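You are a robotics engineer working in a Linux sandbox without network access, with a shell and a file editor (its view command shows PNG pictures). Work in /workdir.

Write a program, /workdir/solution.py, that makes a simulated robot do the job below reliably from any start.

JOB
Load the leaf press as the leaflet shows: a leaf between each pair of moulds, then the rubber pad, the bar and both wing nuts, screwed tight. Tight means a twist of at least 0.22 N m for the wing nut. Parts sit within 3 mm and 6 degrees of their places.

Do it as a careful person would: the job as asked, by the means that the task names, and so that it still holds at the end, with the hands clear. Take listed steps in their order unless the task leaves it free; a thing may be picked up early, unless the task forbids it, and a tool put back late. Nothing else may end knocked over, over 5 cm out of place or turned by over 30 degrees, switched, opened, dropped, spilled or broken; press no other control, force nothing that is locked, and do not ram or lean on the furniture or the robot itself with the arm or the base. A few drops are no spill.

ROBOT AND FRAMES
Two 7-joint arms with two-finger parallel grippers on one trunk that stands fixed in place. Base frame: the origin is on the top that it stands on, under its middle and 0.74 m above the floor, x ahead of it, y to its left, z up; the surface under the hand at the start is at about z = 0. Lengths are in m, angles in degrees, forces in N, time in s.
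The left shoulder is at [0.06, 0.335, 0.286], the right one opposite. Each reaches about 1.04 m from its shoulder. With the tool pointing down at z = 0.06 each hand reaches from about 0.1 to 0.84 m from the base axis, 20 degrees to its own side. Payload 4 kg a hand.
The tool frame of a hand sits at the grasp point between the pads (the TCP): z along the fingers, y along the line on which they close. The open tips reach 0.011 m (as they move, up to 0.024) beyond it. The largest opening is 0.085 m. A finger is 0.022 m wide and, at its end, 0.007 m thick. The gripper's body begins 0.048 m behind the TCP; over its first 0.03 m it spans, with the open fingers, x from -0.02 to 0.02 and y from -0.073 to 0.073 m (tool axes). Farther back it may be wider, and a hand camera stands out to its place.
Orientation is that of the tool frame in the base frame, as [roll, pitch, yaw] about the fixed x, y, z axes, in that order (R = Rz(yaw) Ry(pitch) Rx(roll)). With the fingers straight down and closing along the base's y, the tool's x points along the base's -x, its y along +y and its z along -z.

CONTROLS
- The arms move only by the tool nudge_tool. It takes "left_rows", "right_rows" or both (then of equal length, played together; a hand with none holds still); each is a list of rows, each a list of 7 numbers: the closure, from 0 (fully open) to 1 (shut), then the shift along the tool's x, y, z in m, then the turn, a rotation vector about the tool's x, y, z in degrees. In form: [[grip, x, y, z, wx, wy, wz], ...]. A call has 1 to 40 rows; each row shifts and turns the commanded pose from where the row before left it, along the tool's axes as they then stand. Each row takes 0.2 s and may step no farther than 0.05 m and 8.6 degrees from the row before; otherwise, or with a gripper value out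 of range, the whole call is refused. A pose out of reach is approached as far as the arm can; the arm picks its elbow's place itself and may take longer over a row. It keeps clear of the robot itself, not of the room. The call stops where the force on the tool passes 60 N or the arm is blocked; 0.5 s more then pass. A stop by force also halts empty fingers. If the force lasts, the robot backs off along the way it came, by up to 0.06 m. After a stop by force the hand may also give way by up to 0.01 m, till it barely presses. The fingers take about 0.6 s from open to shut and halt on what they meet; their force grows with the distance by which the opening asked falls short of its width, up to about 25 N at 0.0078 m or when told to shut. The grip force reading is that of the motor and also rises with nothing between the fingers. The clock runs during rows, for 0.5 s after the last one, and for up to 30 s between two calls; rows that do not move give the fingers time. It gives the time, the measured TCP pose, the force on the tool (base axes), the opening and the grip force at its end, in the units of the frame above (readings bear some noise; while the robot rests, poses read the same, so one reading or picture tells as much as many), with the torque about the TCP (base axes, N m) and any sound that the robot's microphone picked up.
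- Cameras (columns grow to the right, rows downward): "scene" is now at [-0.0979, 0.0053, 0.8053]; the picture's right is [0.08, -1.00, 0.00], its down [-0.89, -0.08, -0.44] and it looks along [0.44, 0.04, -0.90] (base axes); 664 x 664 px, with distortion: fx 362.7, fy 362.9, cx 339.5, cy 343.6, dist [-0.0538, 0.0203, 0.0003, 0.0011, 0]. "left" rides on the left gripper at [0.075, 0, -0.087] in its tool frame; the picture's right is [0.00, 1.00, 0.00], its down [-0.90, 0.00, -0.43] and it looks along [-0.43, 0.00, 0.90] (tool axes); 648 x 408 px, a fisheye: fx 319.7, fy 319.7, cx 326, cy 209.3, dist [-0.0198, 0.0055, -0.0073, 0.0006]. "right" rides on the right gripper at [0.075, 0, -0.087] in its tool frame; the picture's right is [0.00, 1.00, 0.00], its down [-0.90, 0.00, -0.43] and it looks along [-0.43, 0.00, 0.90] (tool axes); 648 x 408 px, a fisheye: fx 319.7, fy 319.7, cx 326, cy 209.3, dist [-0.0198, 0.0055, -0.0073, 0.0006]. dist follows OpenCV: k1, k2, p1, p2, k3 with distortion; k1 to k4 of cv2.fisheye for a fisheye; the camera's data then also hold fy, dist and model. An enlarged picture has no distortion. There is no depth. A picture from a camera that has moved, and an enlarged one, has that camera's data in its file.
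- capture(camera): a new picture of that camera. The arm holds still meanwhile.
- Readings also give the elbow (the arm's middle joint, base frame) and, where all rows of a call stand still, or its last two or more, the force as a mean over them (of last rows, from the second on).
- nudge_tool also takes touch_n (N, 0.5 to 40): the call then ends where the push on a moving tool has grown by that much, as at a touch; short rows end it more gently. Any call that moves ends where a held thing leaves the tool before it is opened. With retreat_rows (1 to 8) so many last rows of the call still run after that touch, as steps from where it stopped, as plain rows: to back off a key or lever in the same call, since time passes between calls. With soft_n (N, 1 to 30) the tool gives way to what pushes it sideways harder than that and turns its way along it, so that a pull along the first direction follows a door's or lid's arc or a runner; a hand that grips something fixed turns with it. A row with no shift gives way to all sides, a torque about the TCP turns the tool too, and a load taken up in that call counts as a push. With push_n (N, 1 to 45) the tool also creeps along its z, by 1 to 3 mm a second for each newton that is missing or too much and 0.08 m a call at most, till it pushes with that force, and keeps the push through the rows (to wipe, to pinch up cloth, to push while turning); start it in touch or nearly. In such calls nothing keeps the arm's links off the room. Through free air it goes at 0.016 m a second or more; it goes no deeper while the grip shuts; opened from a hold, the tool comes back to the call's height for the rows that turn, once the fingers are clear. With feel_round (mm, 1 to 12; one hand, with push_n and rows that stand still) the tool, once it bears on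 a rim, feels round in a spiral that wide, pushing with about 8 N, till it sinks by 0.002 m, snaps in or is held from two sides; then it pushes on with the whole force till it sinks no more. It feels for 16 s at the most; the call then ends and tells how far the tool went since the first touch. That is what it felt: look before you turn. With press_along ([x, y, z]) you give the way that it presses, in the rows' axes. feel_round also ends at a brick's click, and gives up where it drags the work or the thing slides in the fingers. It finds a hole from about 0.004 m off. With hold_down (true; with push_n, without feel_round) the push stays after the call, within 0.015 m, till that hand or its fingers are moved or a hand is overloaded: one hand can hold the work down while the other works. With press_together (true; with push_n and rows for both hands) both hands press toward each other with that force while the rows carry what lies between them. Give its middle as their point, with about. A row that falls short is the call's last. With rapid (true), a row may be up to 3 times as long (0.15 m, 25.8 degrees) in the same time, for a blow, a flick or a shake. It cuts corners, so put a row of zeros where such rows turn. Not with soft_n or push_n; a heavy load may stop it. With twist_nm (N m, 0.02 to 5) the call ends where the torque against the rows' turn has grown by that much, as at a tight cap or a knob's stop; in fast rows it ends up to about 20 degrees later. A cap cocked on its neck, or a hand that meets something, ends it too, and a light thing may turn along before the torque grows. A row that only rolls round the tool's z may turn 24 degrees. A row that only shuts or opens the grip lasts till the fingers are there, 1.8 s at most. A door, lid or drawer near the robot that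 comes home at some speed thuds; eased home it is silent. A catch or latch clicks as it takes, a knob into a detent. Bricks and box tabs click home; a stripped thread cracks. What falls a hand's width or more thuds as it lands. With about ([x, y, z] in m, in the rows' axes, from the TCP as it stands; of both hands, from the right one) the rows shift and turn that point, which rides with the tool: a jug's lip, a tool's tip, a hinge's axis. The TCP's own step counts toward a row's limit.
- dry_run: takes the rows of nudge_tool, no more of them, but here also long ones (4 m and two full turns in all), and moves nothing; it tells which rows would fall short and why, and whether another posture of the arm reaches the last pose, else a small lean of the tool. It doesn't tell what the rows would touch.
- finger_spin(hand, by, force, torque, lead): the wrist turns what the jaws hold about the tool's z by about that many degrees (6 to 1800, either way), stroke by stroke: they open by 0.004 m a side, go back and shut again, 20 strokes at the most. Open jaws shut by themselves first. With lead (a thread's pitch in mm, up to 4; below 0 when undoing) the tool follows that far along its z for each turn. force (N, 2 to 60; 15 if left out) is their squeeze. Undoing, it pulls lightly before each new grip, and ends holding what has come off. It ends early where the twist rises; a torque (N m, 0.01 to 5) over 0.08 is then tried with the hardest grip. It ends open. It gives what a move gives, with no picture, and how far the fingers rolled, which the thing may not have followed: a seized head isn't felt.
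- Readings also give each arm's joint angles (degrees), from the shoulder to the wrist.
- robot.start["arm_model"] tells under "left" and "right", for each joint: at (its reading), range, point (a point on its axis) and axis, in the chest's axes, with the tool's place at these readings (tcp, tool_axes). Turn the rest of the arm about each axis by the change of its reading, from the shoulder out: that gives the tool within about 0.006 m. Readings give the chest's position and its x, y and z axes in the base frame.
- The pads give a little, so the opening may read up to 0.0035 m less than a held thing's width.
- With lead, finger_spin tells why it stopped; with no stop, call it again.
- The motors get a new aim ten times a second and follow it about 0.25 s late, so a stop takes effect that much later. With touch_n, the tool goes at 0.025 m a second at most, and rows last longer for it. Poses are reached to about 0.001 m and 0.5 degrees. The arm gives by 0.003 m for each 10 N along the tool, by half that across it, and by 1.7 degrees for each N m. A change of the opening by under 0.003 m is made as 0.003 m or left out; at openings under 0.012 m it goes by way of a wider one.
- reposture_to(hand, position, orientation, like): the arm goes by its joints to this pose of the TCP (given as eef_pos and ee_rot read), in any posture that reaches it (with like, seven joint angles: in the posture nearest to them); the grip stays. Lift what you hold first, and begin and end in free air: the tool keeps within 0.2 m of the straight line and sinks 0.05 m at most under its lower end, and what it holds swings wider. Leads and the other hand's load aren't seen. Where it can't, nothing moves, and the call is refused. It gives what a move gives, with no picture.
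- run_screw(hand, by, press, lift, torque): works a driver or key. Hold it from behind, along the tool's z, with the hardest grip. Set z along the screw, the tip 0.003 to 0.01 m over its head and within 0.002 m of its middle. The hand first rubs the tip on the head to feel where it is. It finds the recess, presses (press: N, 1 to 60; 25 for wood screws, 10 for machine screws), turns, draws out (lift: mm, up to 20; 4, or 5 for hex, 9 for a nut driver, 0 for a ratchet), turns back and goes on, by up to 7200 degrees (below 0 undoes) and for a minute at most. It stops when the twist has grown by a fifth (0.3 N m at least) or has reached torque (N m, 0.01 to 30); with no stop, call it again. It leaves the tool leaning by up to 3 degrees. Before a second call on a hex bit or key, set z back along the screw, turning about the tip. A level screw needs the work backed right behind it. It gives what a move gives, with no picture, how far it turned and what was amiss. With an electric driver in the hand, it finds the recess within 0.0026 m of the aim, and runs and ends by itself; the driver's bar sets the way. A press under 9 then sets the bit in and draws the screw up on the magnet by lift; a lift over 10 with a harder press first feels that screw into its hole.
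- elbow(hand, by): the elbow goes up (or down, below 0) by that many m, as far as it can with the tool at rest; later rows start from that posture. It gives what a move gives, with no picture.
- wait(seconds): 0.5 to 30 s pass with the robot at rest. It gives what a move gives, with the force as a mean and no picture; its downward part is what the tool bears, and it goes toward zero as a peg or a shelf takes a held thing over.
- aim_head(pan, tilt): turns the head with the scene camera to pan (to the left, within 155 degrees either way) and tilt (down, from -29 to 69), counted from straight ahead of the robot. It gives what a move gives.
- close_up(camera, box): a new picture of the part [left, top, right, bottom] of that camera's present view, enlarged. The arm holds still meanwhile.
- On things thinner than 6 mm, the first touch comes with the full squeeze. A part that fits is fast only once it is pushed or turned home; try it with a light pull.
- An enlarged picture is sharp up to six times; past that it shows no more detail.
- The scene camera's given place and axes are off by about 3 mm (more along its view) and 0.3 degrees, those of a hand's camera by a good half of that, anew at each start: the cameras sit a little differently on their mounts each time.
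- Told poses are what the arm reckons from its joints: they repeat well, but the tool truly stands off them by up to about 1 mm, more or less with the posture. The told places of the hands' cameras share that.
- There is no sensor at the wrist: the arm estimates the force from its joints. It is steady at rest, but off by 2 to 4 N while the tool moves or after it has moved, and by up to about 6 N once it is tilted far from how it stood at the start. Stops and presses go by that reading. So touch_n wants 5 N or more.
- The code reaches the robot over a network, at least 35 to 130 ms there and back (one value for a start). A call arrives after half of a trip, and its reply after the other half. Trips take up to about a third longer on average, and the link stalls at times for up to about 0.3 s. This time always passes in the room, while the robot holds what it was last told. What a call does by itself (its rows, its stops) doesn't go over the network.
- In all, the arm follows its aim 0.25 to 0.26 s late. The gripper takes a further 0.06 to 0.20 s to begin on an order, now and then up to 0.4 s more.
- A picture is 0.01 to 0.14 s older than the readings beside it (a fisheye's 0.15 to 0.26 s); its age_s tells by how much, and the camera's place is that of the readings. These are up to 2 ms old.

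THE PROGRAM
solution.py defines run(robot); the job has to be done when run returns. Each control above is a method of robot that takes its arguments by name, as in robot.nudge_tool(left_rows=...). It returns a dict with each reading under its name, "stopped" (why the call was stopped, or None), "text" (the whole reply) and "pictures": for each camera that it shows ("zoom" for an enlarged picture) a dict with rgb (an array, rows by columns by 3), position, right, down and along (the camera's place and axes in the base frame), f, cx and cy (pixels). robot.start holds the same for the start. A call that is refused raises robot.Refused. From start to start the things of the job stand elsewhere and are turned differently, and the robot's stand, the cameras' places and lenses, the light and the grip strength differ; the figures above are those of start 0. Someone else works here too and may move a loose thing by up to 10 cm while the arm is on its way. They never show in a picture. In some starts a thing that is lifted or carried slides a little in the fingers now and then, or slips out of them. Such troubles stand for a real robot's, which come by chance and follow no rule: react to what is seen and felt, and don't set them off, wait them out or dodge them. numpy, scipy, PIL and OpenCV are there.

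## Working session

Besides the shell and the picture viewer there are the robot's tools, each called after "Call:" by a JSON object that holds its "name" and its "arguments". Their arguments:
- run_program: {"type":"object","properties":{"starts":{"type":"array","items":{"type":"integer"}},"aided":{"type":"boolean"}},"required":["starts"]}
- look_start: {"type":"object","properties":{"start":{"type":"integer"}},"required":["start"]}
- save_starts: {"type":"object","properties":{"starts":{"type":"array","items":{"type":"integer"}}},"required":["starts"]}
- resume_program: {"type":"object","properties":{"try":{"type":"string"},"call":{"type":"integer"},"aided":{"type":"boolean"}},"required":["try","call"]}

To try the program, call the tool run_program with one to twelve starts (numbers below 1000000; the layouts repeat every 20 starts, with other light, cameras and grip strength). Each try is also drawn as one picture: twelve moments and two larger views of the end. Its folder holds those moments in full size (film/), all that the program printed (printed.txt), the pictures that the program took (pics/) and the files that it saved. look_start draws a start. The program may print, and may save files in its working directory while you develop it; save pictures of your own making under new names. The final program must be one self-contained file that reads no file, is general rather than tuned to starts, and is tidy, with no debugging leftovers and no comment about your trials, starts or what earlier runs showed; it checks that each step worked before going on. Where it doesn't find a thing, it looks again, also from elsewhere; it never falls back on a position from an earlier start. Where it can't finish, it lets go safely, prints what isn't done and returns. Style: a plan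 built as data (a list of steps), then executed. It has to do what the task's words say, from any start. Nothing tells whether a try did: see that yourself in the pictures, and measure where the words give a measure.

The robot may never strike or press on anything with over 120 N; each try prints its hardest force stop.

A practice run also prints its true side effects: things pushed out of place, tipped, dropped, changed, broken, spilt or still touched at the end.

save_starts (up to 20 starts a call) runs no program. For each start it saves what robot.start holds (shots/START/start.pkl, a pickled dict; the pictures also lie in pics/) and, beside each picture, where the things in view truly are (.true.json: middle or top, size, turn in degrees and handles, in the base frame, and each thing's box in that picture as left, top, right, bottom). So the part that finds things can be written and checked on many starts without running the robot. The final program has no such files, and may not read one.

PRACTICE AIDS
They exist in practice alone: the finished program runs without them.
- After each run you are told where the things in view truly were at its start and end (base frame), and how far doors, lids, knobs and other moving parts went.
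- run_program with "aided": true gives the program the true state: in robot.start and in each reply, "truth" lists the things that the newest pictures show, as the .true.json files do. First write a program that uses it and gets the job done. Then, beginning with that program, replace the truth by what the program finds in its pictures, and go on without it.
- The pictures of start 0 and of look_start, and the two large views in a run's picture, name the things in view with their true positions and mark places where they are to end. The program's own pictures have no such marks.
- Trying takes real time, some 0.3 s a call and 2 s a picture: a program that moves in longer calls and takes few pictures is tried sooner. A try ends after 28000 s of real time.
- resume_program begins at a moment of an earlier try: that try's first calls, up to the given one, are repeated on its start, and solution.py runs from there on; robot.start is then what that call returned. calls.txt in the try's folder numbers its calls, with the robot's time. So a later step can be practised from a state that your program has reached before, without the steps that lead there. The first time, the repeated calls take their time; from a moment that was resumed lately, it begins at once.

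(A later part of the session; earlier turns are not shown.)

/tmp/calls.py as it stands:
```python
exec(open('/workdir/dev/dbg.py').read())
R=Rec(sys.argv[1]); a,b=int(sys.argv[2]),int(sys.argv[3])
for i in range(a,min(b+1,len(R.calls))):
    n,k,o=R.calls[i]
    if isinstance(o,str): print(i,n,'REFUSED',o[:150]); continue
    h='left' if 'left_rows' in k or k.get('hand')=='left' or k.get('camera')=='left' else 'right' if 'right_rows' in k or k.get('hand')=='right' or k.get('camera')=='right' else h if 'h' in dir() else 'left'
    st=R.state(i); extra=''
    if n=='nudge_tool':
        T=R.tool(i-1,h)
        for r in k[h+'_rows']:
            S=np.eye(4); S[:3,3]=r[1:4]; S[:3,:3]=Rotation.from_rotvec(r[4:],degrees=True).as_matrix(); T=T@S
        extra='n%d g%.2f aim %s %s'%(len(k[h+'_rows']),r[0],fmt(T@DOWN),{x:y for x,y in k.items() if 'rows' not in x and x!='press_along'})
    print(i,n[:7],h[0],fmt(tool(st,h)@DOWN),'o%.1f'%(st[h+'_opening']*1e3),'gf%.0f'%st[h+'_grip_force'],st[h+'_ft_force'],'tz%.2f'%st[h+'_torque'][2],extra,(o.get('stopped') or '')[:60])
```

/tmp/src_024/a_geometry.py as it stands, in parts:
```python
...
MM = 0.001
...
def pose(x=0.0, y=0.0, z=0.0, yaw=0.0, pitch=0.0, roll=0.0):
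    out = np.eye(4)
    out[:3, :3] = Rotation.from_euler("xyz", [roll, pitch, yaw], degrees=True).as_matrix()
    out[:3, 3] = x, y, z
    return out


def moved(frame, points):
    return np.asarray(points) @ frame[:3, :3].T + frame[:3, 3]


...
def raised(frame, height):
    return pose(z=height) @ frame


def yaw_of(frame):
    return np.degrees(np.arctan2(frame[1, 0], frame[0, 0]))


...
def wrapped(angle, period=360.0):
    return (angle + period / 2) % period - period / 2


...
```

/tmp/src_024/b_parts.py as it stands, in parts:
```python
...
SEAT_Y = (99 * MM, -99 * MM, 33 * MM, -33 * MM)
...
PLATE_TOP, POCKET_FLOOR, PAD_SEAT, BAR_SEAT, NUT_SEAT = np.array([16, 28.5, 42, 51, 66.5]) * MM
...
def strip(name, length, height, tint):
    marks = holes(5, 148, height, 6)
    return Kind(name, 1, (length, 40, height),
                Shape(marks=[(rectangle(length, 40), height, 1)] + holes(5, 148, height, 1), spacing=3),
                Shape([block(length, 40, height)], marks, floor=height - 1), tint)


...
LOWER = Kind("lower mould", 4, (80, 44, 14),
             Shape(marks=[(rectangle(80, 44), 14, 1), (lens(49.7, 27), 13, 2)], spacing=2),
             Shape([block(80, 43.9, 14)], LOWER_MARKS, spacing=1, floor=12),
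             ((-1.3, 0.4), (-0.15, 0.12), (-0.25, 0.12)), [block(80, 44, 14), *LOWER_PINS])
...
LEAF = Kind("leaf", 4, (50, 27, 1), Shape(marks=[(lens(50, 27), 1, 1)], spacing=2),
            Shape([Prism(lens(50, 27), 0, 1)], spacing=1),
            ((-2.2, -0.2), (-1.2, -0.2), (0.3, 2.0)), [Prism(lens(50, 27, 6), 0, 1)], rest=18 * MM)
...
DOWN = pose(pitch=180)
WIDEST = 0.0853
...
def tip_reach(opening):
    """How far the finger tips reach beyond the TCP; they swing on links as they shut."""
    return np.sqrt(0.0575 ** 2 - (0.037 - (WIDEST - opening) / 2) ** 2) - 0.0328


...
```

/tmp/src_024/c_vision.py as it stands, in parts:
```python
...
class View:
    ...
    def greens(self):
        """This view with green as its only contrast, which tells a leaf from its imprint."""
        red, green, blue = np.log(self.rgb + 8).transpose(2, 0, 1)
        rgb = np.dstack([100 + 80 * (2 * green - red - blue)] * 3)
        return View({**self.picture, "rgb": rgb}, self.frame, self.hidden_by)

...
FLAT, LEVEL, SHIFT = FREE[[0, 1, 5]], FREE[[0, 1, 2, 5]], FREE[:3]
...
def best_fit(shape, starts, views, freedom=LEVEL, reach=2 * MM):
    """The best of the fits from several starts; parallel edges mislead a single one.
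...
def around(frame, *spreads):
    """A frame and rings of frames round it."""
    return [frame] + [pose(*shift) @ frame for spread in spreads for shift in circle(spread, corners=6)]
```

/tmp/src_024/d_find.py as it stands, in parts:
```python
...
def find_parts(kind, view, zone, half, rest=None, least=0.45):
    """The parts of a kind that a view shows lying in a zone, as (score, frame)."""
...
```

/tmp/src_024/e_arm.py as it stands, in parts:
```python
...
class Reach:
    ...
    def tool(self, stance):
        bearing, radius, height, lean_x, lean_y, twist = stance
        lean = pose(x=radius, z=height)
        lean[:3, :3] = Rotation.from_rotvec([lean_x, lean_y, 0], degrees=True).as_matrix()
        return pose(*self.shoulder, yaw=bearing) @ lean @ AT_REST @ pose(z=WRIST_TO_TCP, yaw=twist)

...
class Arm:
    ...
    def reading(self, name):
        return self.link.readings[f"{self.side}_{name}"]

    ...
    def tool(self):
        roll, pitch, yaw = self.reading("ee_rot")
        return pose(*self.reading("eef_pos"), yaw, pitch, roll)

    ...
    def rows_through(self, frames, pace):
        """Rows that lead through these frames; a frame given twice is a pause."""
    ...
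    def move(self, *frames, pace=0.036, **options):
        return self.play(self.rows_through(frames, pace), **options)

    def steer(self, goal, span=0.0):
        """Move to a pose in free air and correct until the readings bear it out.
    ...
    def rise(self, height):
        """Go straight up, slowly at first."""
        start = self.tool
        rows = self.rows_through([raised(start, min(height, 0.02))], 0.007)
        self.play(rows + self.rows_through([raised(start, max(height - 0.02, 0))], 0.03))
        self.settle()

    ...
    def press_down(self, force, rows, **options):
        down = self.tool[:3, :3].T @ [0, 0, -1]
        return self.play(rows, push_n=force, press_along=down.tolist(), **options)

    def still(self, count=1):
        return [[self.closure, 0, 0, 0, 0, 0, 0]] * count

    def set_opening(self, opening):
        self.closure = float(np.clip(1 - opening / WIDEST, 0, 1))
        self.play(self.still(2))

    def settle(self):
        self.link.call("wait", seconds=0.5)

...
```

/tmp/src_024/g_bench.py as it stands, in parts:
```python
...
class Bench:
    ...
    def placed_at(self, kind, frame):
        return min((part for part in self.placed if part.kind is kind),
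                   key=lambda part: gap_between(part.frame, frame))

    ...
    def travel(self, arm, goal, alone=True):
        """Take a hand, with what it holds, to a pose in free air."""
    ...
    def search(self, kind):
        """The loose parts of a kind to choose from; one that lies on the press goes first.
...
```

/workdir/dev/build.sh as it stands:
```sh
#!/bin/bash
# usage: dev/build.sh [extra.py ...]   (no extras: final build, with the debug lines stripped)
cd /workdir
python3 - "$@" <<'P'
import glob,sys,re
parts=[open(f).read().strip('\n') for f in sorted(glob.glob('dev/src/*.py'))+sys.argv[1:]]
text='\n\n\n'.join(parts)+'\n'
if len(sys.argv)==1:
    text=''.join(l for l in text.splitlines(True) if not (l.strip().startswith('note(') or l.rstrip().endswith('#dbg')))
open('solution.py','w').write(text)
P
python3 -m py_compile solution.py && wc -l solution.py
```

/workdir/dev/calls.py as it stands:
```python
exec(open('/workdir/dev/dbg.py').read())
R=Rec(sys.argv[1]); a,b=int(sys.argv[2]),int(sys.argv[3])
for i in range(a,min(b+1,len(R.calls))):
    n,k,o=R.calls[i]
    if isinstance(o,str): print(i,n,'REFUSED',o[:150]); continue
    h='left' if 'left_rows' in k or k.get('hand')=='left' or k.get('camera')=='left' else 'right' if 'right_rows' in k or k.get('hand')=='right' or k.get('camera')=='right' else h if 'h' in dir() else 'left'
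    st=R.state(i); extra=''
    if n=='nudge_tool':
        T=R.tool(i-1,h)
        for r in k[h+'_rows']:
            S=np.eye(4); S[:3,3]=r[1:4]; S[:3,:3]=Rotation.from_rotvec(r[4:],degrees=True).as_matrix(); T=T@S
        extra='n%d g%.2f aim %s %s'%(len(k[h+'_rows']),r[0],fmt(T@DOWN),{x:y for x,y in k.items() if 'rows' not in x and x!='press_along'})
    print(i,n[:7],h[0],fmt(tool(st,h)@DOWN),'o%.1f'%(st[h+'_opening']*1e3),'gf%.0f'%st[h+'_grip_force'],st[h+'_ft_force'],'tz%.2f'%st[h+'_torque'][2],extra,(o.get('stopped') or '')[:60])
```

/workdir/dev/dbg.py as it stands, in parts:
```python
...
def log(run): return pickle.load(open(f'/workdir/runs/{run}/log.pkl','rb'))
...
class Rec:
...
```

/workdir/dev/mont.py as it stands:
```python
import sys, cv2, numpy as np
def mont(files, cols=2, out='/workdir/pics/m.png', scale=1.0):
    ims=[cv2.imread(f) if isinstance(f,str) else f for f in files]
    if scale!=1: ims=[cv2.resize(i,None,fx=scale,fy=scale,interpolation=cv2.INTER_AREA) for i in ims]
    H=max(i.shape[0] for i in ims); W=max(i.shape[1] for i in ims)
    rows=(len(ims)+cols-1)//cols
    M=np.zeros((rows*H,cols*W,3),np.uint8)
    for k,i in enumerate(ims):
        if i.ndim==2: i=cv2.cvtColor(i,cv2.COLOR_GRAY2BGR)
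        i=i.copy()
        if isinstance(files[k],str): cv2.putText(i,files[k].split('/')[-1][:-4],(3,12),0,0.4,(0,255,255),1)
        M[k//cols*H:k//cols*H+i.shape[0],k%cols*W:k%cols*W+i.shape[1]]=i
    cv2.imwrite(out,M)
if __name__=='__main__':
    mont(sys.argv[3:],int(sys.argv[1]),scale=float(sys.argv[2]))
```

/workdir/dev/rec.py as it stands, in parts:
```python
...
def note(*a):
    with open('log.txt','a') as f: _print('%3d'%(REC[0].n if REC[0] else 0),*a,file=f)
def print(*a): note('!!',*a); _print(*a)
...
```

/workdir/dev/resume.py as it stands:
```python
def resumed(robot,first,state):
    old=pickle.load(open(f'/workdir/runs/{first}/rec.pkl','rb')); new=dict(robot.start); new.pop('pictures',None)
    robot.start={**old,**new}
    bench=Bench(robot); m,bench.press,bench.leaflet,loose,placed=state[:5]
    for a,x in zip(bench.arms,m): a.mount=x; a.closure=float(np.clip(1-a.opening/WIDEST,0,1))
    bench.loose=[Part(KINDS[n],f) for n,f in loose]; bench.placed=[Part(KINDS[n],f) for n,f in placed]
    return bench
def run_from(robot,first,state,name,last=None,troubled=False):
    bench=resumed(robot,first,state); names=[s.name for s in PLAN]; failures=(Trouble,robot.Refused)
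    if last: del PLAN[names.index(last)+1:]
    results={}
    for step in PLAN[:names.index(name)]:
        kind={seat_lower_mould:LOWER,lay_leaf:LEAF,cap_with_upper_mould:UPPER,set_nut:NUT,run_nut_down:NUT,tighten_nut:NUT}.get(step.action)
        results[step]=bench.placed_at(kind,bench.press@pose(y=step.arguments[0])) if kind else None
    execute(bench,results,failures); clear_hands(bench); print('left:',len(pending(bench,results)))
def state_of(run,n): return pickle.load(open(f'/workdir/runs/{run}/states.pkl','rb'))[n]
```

```bash
cd /workdir && cat > /tmp/stops.py <<'P'
exec(open('/workdir/dev/dbg.py').read())
for d in sorted(sum([glob.glob(f'/workdir/runs/{r}*') for r in sys.argv[1:]],[])):
    R=Rec(d.split('/')[-1]); L=open(d+'/log.txt').read().split('\n')
    for i,c in enumerate(R.calls):
        if i and isinstance(c[2],dict):
            s=c[2].get('stopped') or ''
            if s and not any(w in s for w in ('force on the tool changed','held thing left','it sank','torque against','twist')):
                ctx=[l for l in L if l[:3].strip().isdigit() and int(l[:3])<=i and l[4]!=' ']
                print(d[-7:],i,ctx[-1][4:40],'|',s[:110],{k:v for k,v in c[1].items() if 'rows' not in k})
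P
python3 /tmp/stops.py 024
```

```text
start40 134 !! seat lower mould 3: the left hand | stopped in row 1 (left hand): the force on the tool passed its limit at 70 N (the readings are from after the  {}
start40 187 !! seat lower mould 3: the left hand | stopped in row 1 (left hand): the force on the tool passed its limit at 66 N (the readings are from after the  {}
start40 237 !! seat lower mould 3: the left hand | stopped in row 1 (left hand): the force on the tool passed its limit at 64 N (the readings are from after the  {}
start40 293 !! seat lower mould 3: the left hand | stopped in row 1 (left hand): the force on the tool passed its limit at 65 N (the readings are from after the  {}
start40 343 !! seat lower mould 3: the left hand | stopped in row 1 (left hand): the force on the tool passed its limit at 63 N (the readings are from after the  {}
start41 189 lay leaf 2 | stopped in row 5 (right hand): the force on the tool passed its limit at 60 N (the readings are from after the {'push_n': 6, 'press_along': [0.00523596383141958, 0.0034906035662377187, 0.9999801999887297]}
start41 732 tighten the left wing nut | stopped in row 3 (left hand): the torque grew by the amount asked; the commanded pose is now the measured one {'twist_nm': 0.5}
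start41 750 tighten the left wing nut | stopped in row 2 (left hand): the torque grew by the amount asked; the commanded pose is now the measured one {'twist_nm': 0.5}
start41 798 tighten the right wing nut | stopped in row 3 (right hand): the torque grew by the amount asked; the commanded pose is now the measured one {'twist_nm': 0.5}
start41 809 tighten the right wing nut | stopped in row 2 (right hand): the torque grew by the amount asked; the commanded pose is now the measured one {'twist_nm': 0.5}
start41 836 make sure that the left wing nut is  | stopped in row 3 (left hand): the torque grew by the amount asked; the commanded pose is now the measured one {'twist_nm': 0.5}
start41 853 make sure that the left wing nut is  | stopped in row 2 (left hand): the torque grew by the amount asked; the commanded pose is now the measured one {'twist_nm': 0.5}
start42 633 tighten the left wing nut | stopped in row 3 (left hand): the torque grew by the amount asked; the commanded pose is now the measured one {'twist_nm': 0.5}
start42 647 tighten the left wing nut | stopped in row 3 (left hand): the torque grew by the amount asked; the commanded pose is now the measured one {'twist_nm': 0.5}
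start42 662 tighten the left wing nut | stopped in row 2 (left hand): the torque grew by the amount asked; the commanded pose is now the measured one {'twist_nm': 0.5}
start42 706 tighten the right wing nut | stopped in row 4 (right hand): the torque grew by the amount asked; the commanded pose is now the measured one {'twist_nm': 0.5}
start42 713 tighten the right wing nut | stopped in row 2 (right hand): the torque grew by the amount asked; the commanded pose is now the measured one {'twist_nm': 0.5}
start42 736 make sure that the left wing nut is  | stopped in row 3 (left hand): the torque grew by the amount asked; the commanded pose is now the measured one {'twist_nm': 0.5}
start42 746 make sure that the left wing nut is  | stopped in row 3 (left hand): the torque grew by the amount asked; the commanded pose is now the measured one {'twist_nm': 0.5}
start47 718 tighten the left wing nut | stopped in row 3 (left hand): the torque grew by the amount asked; the commanded pose is now the measured one {'twist_nm': 0.5}
start47 731 tighten the left wing nut | stopped in row 2 (left hand): the torque grew by the amount asked; the commanded pose is now the measured one {'twist_nm': 0.5}
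start47 766 tighten the right wing nut | stopped in row 5 (right hand): the torque grew by the amount asked; the commanded pose is now the measured one {'twist_nm': 0.5}
start47 776 tighten the right wing nut | stopped in row 2 (right hand): the torque grew by the amount asked; the commanded pose is now the measured one {'twist_nm': 0.5}
start47 797 make sure that the left wing nut is  | stopped in row 3 (left hand): the torque grew by the amount asked; the commanded pose is now the measured one {'twist_nm': 0.5}
start47 805 make sure that the left wing nut is  | stopped in row 3 (left hand): the torque grew by the amount asked; the commanded pose is now the measured one {'twist_nm': 0.5}
start48 186 lay leaf 2 | stopped in row 1 (right hand): the force on the tool passed its limit at 60 N (the readings are from after the {}
start49 665 tighten the left wing nut | stopped in row 3 (left hand): the torque grew by the amount asked; the commanded pose is now the measured one {'twist_nm': 0.5}
start49 683 tighten the left wing nut | stopped in row 2 (left hand): the torque grew by the amount asked; the commanded pose is now the measured one {'twist_nm': 0.5}
start49 694 tighten the left wing nut | stopped in row 2 (left hand): the torque grew by the amount asked; the commanded pose is now the measured one {'twist_nm': 0.5}
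start49 741 tighten the right wing nut | stopped in row 2 (right hand): the torque grew by the amount asked; the commanded pose is now the measured one {'twist_nm': 0.5}
start49 767 make sure that the left wing nut is  | stopped in row 3 (left hand): the torque grew by the amount asked; the commanded pose is now the measured one {'twist_nm': 0.5}
start49 775 make sure that the left wing nut is  | stopped in row 2 (left hand): the torque grew by the amount asked; the commanded pose is now the measured one {'twist_nm': 0.5}
```

```bash
cd /workdir && python3 dev/calls.py 024_start41 185 192 | cut -c1-230; echo; python3 dev/calls.py 024_start48 168 188 | cut -c1-230; python3 - <<'P'
exec(open('/workdir/dev/dbg.py').read())
R=Rec('024_start41'); print(R.calls[189][2]['text'][:700]); print(np.array(R.calls[189][1]['right_rows'])*1000)
R=Rec('024_start48'); print(R.calls[186][2]['text'][:700]); print(np.array(R.calls[186][1]['right_rows'])*1000)
P
```

```text
185 nudge_t r [337.2 -172.7 94.2 | 90.3 t0.4] o0.0 gf34 [-0.9, -0.6, 0.3] tz-0.01 n22 g1.00 aim [337.8 -172.6 93.9 | 90.2 t0.0] {} 
186 wait r [337.2 -172.7 94.3 | 90.3 t0.2] o0.0 gf34 [-0.9, -0.6, 0.0] tz0.00  
187 nudge_t r [337.8 -172.4 61.0 | 90.3 t0.3] o0.0 gf34 [-1.7, -0.2, -0.5] tz0.02 n3 g1.00 aim [337.8 -172.6 60.9 | 90.2 t0.0] {} 
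188 nudge_t r [338.4 -173.0 54.8 | 90.3 t0.4] o0.0 gf31 [-1.5, -0.4, 0.7] tz0.00 n12 g1.00 aim [337.8 -172.6 49.9 | 90.2 t0.0] {'touch_n': 6} stopped in row 11 (right hand): the force on the tool change
189 nudge_t r [338.1 -173.2 54.8 | 90.2 t1.1] o0.0 gf34 [-1.1, -0.6, 0.2] tz-0.02 n5 g1.00 aim [337.9 -175.9 54.8 | 90.1 t0.4] {'push_n': 6} stopped in row 5 (right hand): the force on the tool passed 
190 nudge_t r [338.3 -173.7 115.6 | 90.2 t1.2] o0.0 gf33 [-1.2, -0.5, -0.3] tz-0.08 n5 g1.00 aim [338.1 -173.2 114.8 | 90.2 t1.1] {} 
191 wait r [338.0 -173.7 114.9 | 90.2 t1.1] o0.0 gf34 [-1.2, -0.4, 0.0] tz-0.08  
192 nudge_t r [338.0 -173.8 114.8 | 90.2 t1.1] o40.0 gf0 [-1.0, -0.5, -0.2] tz-0.08 n2 g0.53 aim [338.0 -173.7 114.9 | 90.2 t1.1] {} 

168 nudge_t r [286.7 -72.8 93.7 | -89.2 t0.1] o0.0 gf32 [0.9, 0.3, 1.1] tz0.16 n23 g1.00 aim [286.9 -72.3 93.9 | -89.2 t0.0] {} 
169 wait r [286.8 -72.9 94.0 | -89.2 t0.1] o0.0 gf32 [0.9, 0.3, 1.1] tz0.16  
170 nudge_t r [286.4 -72.3 60.5 | -89.2 t0.1] o0.0 gf32 [1.3, 0.4, 0.1] tz0.17 n3 g1.00 aim [286.9 -72.3 60.9 | -89.2 t0.0] {} 
171 nudge_t r [287.4 -72.3 60.7 | -89.2 t0.1] o0.0 gf32 [1.3, 0.2, 0.6] tz0.12 n1 g1.00 aim [286.7 -72.3 60.8 | -89.2 t0.0] {} 
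172 nudge_t r [287.3 -72.3 60.6 | -89.2 t0.1] o0.0 gf32 [1.3, 0.1, 0.6] tz0.11 n1 g1.00 aim [287.0 -72.3 60.9 | -89.2 t0.0] {} 
173 nudge_t r [286.6 -71.5 54.9 | -89.2 t0.4] o0.0 gf31 [1.4, -1.0, 2.0] tz0.18 n11 g1.00 aim [286.9 -72.3 49.9 | -89.2 t0.0] {'touch_n': 6} stopped in row 10 (right hand): the force on the tool change
174 nudge_t r [287.0 -73.1 54.5 | -89.3 t0.6] o0.0 gf31 [0.8, 1.2, 5.4] tz0.17 n5 g1.00 aim [286.4 -73.5 54.9 | -89.1 t0.4] {'push_n': 6} 
175 nudge_t r [286.8 -73.0 113.5 | -89.3 t0.5] o0.0 gf32 [0.3, 0.6, -0.4] tz0.01 n5 g1.00 aim [287.0 -73.1 114.5 | -89.3 t0.6] {} 
176 wait r [286.4 -73.2 112.5 | -89.3 t0.4] o0.0 gf32 [0.6, -0.2, -0.2] tz0.02  
177 nudge_t r [286.4 -73.2 112.5 | -89.3 t0.4] o40.0 gf0 [0.6, -0.2, -0.3] tz0.02 n2 g0.53 aim [286.4 -73.2 112.5 | -89.3 t0.4] {} 
178 wait r [286.4 -73.2 112.5 | -89.3 t0.4] o40.0 gf0 [0.6, -0.2, -0.3] tz0.02  
179 close_u r [286.4 -73.2 112.5 | -89.3 t0.4] o40.0 gf0 [0.6, -0.2, -0.3] tz0.02  
180 nudge_t r [288.7 -73.7 93.8 | -89.3 t0.1] o0.0 gf33 [0.6, 0.1, 1.2] tz0.19 n5 g1.00 aim [288.4 -73.7 93.9 | -89.1 t0.0] {} 
181 wait r [288.9 -74.1 94.2 | -89.3 t0.1] o0.0 gf33 [1.1, 0.1, 1.0] tz0.14  
182 nudge_t r [287.7 -73.7 60.6 | -88.7 t0.1] o0.0 gf33 [1.0, 1.4, 0.0] tz0.06 n3 g1.00 aim [288.4 -73.7 60.9 | -89.1 t0.0] {} 
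183 nudge_t r [288.9 -73.9 60.8 | -88.8 t0.1] o0.0 gf33 [0.9, 0.3, 0.6] tz0.18 n1 g1.00 aim [288.2 -73.7 60.8 | -89.0 t0.0] {} 
184 nudge_t r [288.7 -73.6 55.0 | -89.3 t0.0] o0.0 gf31 [0.8, 0.0, 1.4] tz0.12 n11 g1.00 aim [288.4 -73.7 49.9 | -89.1 t0.0] {'touch_n': 6} stopped in row 10 (right hand): the force on the tool change
185 nudge_t r [288.4 -74.7 54.6 | -89.2 t0.3] o0.0 gf31 [0.9, 1.9, 5.5] tz0.13 n5 g1.00 aim [288.2 -75.6 55.0 | -89.3 t0.0] {'push_n': 6} 
186 nudge_t r [288.0 -75.1 54.8 | -89.1 t0.3] o0.0 gf33 [0.2, 0.2, 0.8] tz0.09 n5 g1.00 aim [288.4 -74.7 114.6 | -89.2 t0.3] {} stopped in row 1 (right hand): the force on the tool passed 
187 wait r [288.2 -75.0 54.9 | -89.2 t0.3] o0.0 gf31 [0.3, 0.3, 0.8] tz0.09  
188 nudge_t r [288.1 -75.0 54.9 | -89.2 t0.3] o40.0 gf0 [-0.2, -0.2, 0.9] tz0.04 n2 g0.53 aim [288.2 -75.0 54.9 | -89.2 t0.3] {} 
time_s: 304.7
left_eef_pos: [0.4814, 0.3287, 0.3381]
left_ee_rot: [179.9, -0.1, -0.4]
left_ft_force: [0.6, -1.5, -0.5]
left_torque: [0.38, -0.04, 0.09]
left_opening: 0.0851
left_grip_force: 0.0
left_joint angles: [-6.0, 15.4, -8.1, 82.8, 2.1, 81.8, -1.6]
left_elbow: [0.17, 0.3468, 0.692]
right_eef_pos: [0.3381, -0.1732, 0.0548]
right_ee_rot: [-179.6, 1.0, -89.8]
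right_ft_force: [-1.1, -0.6, 0.2]
right_torque: [0.06, -0.19, -0.02]
right_opening: 0.0
right_grip_force: 33.8
right_joint angles: [28.0, 28.2, -0.7, 130.2, -0.9, 20.7, -117.5]
right_elbow: [0.2381, -0.241, 0.6569]
right joints allow a turn about the tool's z of: [130.0, -360.0]
chest position: [-0.0002, -0.0001, 0.2858]
chest axes: 
[[1000.      0.      0.      0.      0.      0.      0.  ]
 [1000.      0.      0.      0.      0.      0.      0.  ]
 [1000.      0.      0.      0.      0.      0.      0.  ]
 [1000.      1.45    0.25   -0.01    0.47    0.31   89.96]
 [1000.      1.45    0.25   -0.01    0.47    0.31   89.96]]
time_s: 328.8
left_eef_pos: [0.4779, 0.3298, 0.338]
left_ee_rot: [-180.0, -0.3, 0.3]
left_ft_force: [-1.0, -1.1, 0.4]
left_torque: [0.24, 0.01, -0.03]
left_opening: 0.0853
left_grip_force: 0.0
left_joint angles: [6.2, 14.3, 8.5, 84.1, -2.1, 81.4, 2.0]
left_elbow: [0.1649, 0.324, 0.693]
right_eef_pos: [0.288, -0.0751, 0.0548]
right_ee_rot: [179.9, -0.3, 90.9]
right_ft_force: [0.2, 0.2, 0.8]
right_torque: [-0.02, 0.12, 0.09]
right_opening: 0.0
right_grip_force: 32.6
right_joint angles: [33.1, 31.9, -19.8, 125.0, 23.3, 26.3, 19.7]
right_elbow: [0.2481, -0.2139, 0.644]
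right joints allow a turn about the tool's z of: [290.0, -200.0]
chest position: [0.0, 0.0, 0.2858]
chest axes: [[1.0, 0.0, 0.0]
[[1000.      0.03    0.01   -6.67    0.      0.      0.  ]
 [1000.      0.03    0.01   -6.67    0.      0.      0.  ]
 [1000.      0.03    0.01   -6.67    0.      0.      0.  ]
 [1000.      0.1     0.03  -20.      0.      0.      0.  ]
 [1000.      0.1     0.03  -20.      0.      0.      0.  ]]
```

```bash
cd /workdir && cat > dev/x12.py <<'P'
def run(robot):
    bench=resumed(robot,'024_start48',state_of('024_start48',141))
    mould=bench.placed_at(LOWER,bench.press@pose(y=SEAT_Y[1])); arm=bench.arms[1]
    P=raised(mould.frame,POCKET_FLOOR-PLATE_TOP); sgn=np.sign(P[1,1])
    def look(yaw):
        arm.closure=1-0.04/WIDEST
        bench.travel(arm,pose(*P[:2,3],0.113,yaw)@DOWN); arm.steer(pose(*P[:2,3],0.113,yaw)@DOWN); arm.settle()
        view=arm.look(mould.middle,0.06)
        found=[f for _,f in find_parts(LEAF,view,P,0.035,rest=0.0)]
        return best_fit(LEAF.shape,found+around(P,3*MM),[view.greens()],FLAT)
    for yaw in (90,0):
      F,s=look(yaw)
      for opening,push in ((0.008,6),(0.008,10),(0.0,6),(0.0,10)):
        for dy in (4,-4,2,-2):
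            T=pose(*F[:2,3],0.030,yaw)@DOWN@pose(z=-tip_reach(opening))
            arm.set_opening(opening); arm.steer(raised(T,0.007))
            arm.move(raised(T,-0.004),pace=MM,touch_n=6); a=arm.tool; 
            st=arm.press_down(push,arm.still(3)+arm.rows_through([pose(y=dy*MM)@arm.tool],1.5*MM)+arm.still(2)); b=arm.tool; f=arm.reading('ft_force')
            arm.rise(0.03); z=arm.tool[2,3]
            G,s=look(yaw)
            note('yaw',yaw,'open',opening,'push',push,'dy',dy,'tool',(b-a)[:3,3]/MM,'leaf',(G-F)[:2,3]/MM,'at',(G-P)[:2,3]/MM,'%.1f'%wrapped(yaw_of(G)-yaw_of(P),180),'%.2f'%s,f,'STOP' if st else '','STUCK' if z<0.07 else '')
            F=G
P
dev/build.sh dev/resume.py dev/x12.py dev/rec.py
```

```text
1900 solution.py
```

Call:
{"name": "resume_program", "arguments": {"try": "024_start48", "call": 163}}

```text
start 48: the program ran to its end; ended at 823 s after 396 calls; force stops 2, the hardest at 60 N; side effects: none; picture: runs/025_start48/film.png
truly, at the start (base frame, m): lower mould middle [0.226, 0.278, 0.011], turned -81.0 degrees; leaf blank middle [0.432, 0.36, 0.019], turned -89.0 degrees; upper mould middle [0.176, -0.196, 0.006], turned -108.0 degrees; lower mould middle [0.163, 0.395, 0.011], turned -116.0 degrees; leaf blank middle [0.433, 0.304, 0.019], turned -89.0 degrees; upper mould middle [0.208, -0.345, 0.006], turned -101.0 degrees; lower mould middle [0.342, 0.287, 0.011], turned -93.0 degrees; leaf blank middle [0.434, 0.248, 0.019], turned -89.0 degrees; upper mould middle [0.321, -0.218, 0.006], turned 145.0 degrees; lower mould middle [0.284, 0.377, 0.011], turned -58.0 degrees; leaf blank middle [0.435, 0.192, 0.019], turned -89.0 degrees; upper mould middle [0.34, -0.323, 0.006], turned -102.0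 degrees; rubber pad middle [0.185, 0.041, 0.005], turned -91.0 degrees; press bar middle [0.41, -0.017, 0.008], turned -92.0 degrees; wing nut middle [0.501, -0.258, 0.012], turned -47.0 degrees; wing nut middle [0.464, -0.348, 0.012], turned 31.0 degrees
truly, at the end (base frame, m): lower mould middle [0.288, 0.058, 0.027], turned -90.0 degrees; leaf blank middle [0.288, 0.122, 0.029], turned 91.0 degrees; upper mould middle [0.176, -0.196, 0.006], turned -108.0 degrees; lower mould middle [0.289, -0.009, 0.027], turned -90.0 degrees; leaf blank middle [0.433, 0.304, 0.019], turned -89.0 degrees; upper mould middle [0.208, -0.345, 0.006], turned -101.0 degrees; lower mould middle [0.288, 0.122, 0.027], turned -90.0 degrees; leaf blank middle [0.295, -0.064, 0.031], turned -89.0 degrees; upper mould middle [0.321, -0.218, 0.006], turned 145.0 degrees; lower mould middle [0.288, -0.075, 0.027], turned -89.0 degrees; leaf blank middle [0.435, 0.192, 0.019], turned -89.0 degrees; upper mould middle [0.34, -0.323, 0.006], turned -102.0 degrees; rubber pad middle [0.185, 0.041, 0.005], turned -91.0 degrees; press bar middle [0.41, -0.017, 0.008], turned -92.0 degrees; wing nut middle [0.501, -0.258, 0.012], turned -47.0 degrees; wing nut middle [0.464, -0.348, 0.012], turned 31.0 degrees
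```

```bash
cd /workdir && cat runs/025_start48/log.txt | cut -c1-170; python3 /tmp/stops.py 025
```

```text
 19 yaw 90 open 0.008 push 6 dy 4 tool [0.8 3.6 0.2] leaf [0.14 2.8 ] at [2.36 5.28] -1.3 0.72 [0.6, -1.4, 5.6]  
 32 yaw 90 open 0.008 push 6 dy -4 tool [ 0.4 -1.9 -0.4] leaf [ 0.73 -0.84] at [3.09 4.44] 0.3 0.72 [0.7, 1.8, 5.7]  
 43 yaw 90 open 0.008 push 6 dy 2 tool [ 0.1  2.6 -0.3] leaf [-0.36  0.82] at [2.73 5.26] 0.4 0.70 [2.1, -0.5, 5.2]  
 53 yaw 90 open 0.008 push 6 dy -2 tool [-0.2 -1.3 -0.1] leaf [ 0.05 -0.62] at [2.78 4.63] 0.6 0.71 [0.6, 0.3, 3.5]  
 66 yaw 90 open 0.008 push 10 dy 4 tool [ 1.7  3.3 -0.5] leaf [0.05 0.13] at [2.83 4.76] -0.2 0.72 [0.8, -2.0, 10.2]  
 76 yaw 90 open 0.008 push 10 dy -4 tool [ 1.4 -1.2 -0.6] leaf [ 1.21 -1.28] at [4.04 3.48] -0.2 0.70 [2.1, 2.3, 10.6]  
 86 yaw 90 open 0.008 push 10 dy 2 tool [ 0.1  0.9 -0.3] leaf [0.06 0.35] at [4.11 3.83] -0.6 0.69 [1.0, -2.3, 10.7]  
 98 yaw 90 open 0.008 push 10 dy -2 tool [ 0.4 -0.1 -0.4] leaf [ 0.35 -0.13] at [4.45 3.7 ] -0.4 0.71 [-0.8, 1.3, 9.4]  
115 yaw 90 open 0.0 push 6 dy 4 tool [ 0.6  2.6 -0.2] leaf [-1.22  1.59] at [3.23 5.29] -1.7 0.36 [0.0, -1.3, 6.3]  
126 yaw 90 open 0.0 push 6 dy -4 tool [-0.2 -2.4 -0.1] leaf [ 1.16 -1.43] at [4.39 3.86] -0.3 0.70 [1.0, 1.8, 4.4]  
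137 yaw 90 open 0.0 push 6 dy 2 tool [ 0.5  1.9 -0.3] leaf [0.06 1.58] at [4.46 5.44] -0.7 0.67 [-0.5, -2.1, 6.7]  
148 yaw 90 open 0.0 push 6 dy -2 tool [ 0.3 -0.5 -0.1] leaf [ 0.5  -0.47] at [4.96 4.97] -0.4 0.69 [-1.7, 1.8, 7.3]  
163 yaw 90 open 0.0 push 10 dy 4 tool [ 0.1  2.9 -0.3] leaf [-4.55 -0.73] at [0.41 4.24] -0.8 0.14 [1.7, -3.7, 7.7]  
173 yaw 90 open 0.0 push 10 dy -4 tool [ 0.9 -1.1 -0.4] leaf [2.45 0.03] at [2.86 4.27] -1.1 0.21 [-1.4, 3.0, 10.4]  
188 yaw 90 open 0.0 push 10 dy 2 tool [ 0.5  1.5 -0.7] leaf [-1.21 -0.21] at [1.65 4.06] -1.1 0.15 [-0.3, -3.7, 11.0]  
202 yaw 90 open 0.0 push 10 dy -2 tool [ 0.4  0.2 -0.3] leaf [ 0.28 -0.01] at [1.92 4.04] -1.2 0.17 [-1.5, 1.3, 9.4]  
216 yaw 0 open 0.008 push 6 dy 4 tool [-0.2  3.1 -0.5] leaf [-0.01  1.97] at [7.45 8.27] 0.6 0.88 [0.1, 0.0, 5.5]  
226 yaw 0 open 0.008 push 6 dy -4 tool [ 0.3 -2.2 -0.3] leaf [ 0.25 -1.92] at [7.7  6.35] 0.6 0.90 [-0.2, 1.3, 6.1]  
236 yaw 0 open 0.008 push 6 dy 2 tool [ 0.1  1.3 -0.4] leaf [0.54 0.42] at [8.24 6.77] 0.5 0.84 [-0.6, -1.4, 6.3]  
248 yaw 0 open 0.008 push 6 dy -2 tool [ 0.1  0.1 -0.2] leaf [0.24 0.07] at [8.48 6.85] 0.8 0.88 [2.0, 0.4, 6.0]  
259 yaw 0 open 0.008 push 10 dy 4 tool [ 0.2  2.3 -0.3] leaf [-0.12  1.28] at [8.36 8.13] 0.7 0.85 [0.3, -2.3, 8.9]  
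273 yaw 0 open 0.008 push 10 dy -4 tool [ 0.7 -1.2 -0.5] leaf [ 0.71 -1.06] at [9.07 7.07] 0.9 0.87 [1.3, 2.3, 8.1]  
285 yaw 0 open 0.008 push 10 dy 2 tool [ 0.3  0.9 -0.5] leaf [0.18 1.08] at [9.25 8.15] 1.0 0.86 [-0.3, -3.5, 10.9]  STUCK
295 yaw 0 open 0.008 push 10 dy -2 tool [ 0.  -0.2 -0.3] leaf [-0.11  0.  ] at [9.13 8.15] 1.0 0.84 [-0.4, 0.2, 10.3]  
305 yaw 0 open 0.0 push 6 dy 4 tool [ 0.5  4.4 -0.1] leaf [0.78 2.63] at [ 9.91 10.78] 0.2 0.96 [0.6, -0.3, 7.0]  
315 yaw 0 open 0.0 push 6 dy -4 tool [ 0.5 -1.9 -0.1] leaf [ 0.26 -1.95] at [10.17  8.83] 0.8 0.81 [0.4, 2.4, 7.0]  
330 yaw 0 open 0.0 push 6 dy 2 tool [ 0.   2.  -0.2] leaf [0.26 1.57] at [10.42 10.4 ] 0.3 0.94 [-0.4, -1.8, 6.9]  
345 yaw 0 open 0.0 push 6 dy -2 tool [ 0.  -0.1 -0.1] leaf [-0.11 -0.17] at [10.32 10.23] 0.4 0.94 [0.8, 2.0, 6.8]  
360 yaw 0 open 0.0 push 10 dy 4 tool [-0.3  2.5  0. ] leaf [0.01 0.51] at [10.33 10.74] 0.2 0.94 [0.8, 0.7, -0.5] STOP 
370 yaw 0 open 0.0 push 10 dy -4 tool [ 0.7 -1.3 -0.1] leaf [ 0.42 -0.42] at [10.74 10.32] 0.3 0.95 [-0.4, 1.7, 8.7]  
380 yaw 0 open 0.0 push 10 dy 2 tool [ 0.   0.2 -0.2] leaf [-0.18 -0.01] at [10.56 10.31] 0.3 0.96 [-0.3, -2.1, 8.3]  
396 yaw 0 open 0.0 push 10 dy -2 tool [ 0.  -0.1 -0.2] leaf [0.11 0.1 ] at [10.67 10.41] 0.4 0.94 [0.0, 0.2, 10.5]  
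start48 278 yaw 0 open 0.008 push 10 dy -4 tool  | stopped in row 1 (right hand): the force on the tool passed its limit at 60 N (the readings are from after the {}
start48 350 yaw 0 open 0.0 push 6 dy -2 tool [ 0 | stopped in row 8 (right hand): the force on the tool passed its limit at 60 N (the readings are from after the {'push_n': 10, 'press_along': [1.2037062152420224e-35, 1.224646799147353e-16, 1.0]}
```

```bash
cd /workdir
cat > /tmp/land.py <<'P'
exec(open('/workdir/dev/dbg.py').read())
import re,os
for d in sorted(sum([glob.glob(f'/workdir/runs/{r}_start*') for r in sys.argv[1:]],[])):
    if not os.path.exists(d+'/log.txt'): continue
    L=open(d+'/log.txt').read().split('\n'); R=None
    for i,l in enumerate(L):
        if '!!' in l and ('not held as' in l or ('stopped on its way' in l and 'left the tool' in L[i-1])):
            R=R or Rec(d.split('/')[-1]); n=int(l[:3])
            g=[x for x in L[:i] if ' grip ' in x][-1]; h=g.split()[1]; p0=np.array(re.search(r'\[(\S+) (\S+)',g).groups(),float)
            kind='lower mould' if 'lower' in l else 'upper mould' if 'upper' in l else 'wing nut'
            T=R.tool(n,h); tip=moved(T,[0,0,0.01])*1000
            s=[x for x in L[i:i+14] if x[4:].strip().startswith(kind)]
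            ps=np.array([re.findall(r'\[(\S+) (\S+) ',s[0])][0],float).reshape(-1,2) if s else []
            if len(ps): 
                q=ps[np.argmin(np.linalg.norm(ps-tip[:2],axis=1))]; print(d[-11:],n,kind,'carried %.0f'%np.linalg.norm(tip[:2]-p0),'tip z %.0f'%tip[2],'off',(q-tip[:2]).round(),'%.0f'%np.linalg.norm(q-tip[:2]))
            else: print(d[-11:],n,kind,'none')
P
python3 /tmp/land.py 017 018 021 024
```

```text
017_start21 224 upper mould carried 2 tip z 42 off [-1.  2.] 2
017_start21 325 upper mould carried 61 tip z 156 off [-27.   6.] 28
017_start21 574 wing nut carried 79 tip z 143 off [ -1. -11.] 11
018_start23 72 lower mould carried 14 tip z 111 off [ 9. 11.] 14
018_start28 261 upper mould carried 2 tip z 44 off [3. 1.] 3
018_start28 311 upper mould carried 5 tip z 45 off [-7.  3.] 8
018_start28 464 wing nut carried 1 tip z 52 off [-5.  4.] 7
018_start31 248 upper mould carried 19 tip z 125 off [  3. -13.] 14
021_start20 54 lower mould carried 0 tip z 44 off [ 2. -1.] 2
021_start20 643 wing nut none
021_start33 118 lower mould carried 5 tip z 157 off [-12. -10.] 15
021_start33 452 wing nut carried 2 tip z 144 off [-6. 74.] 74
021_start34 549 wing nut carried 21 tip z 17 off [ 5. 32.] 32
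021_start35 277 upper mould carried 8 tip z 41 off [ 3. -9.] 10
021_start36 601 wing nut none
021_start57 537 wing nut carried 20 tip z 18 off [ -5. -31.] 31
024_start40 91 lower mould carried 244 tip z 96 off [  9. 107.] 107
024_start40 349 wing nut none
024_start43 82 lower mould carried 205 tip z 139 off [-6. 38.] 39
024_start43 431 upper mould carried 8 tip z 53 off [-2. 10.] 10
024_start44 99 lower mould carried 78 tip z 66 off [22. 16.] 27
024_start44 302 upper mould carried 77 tip z 85 off [-11. -40.] 41
024_start45 667 wing nut carried 115 tip z 80 off [-15. -19.] 24
024_start47 67 lower mould carried 3 tip z 44 off [4. 2.] 5
```

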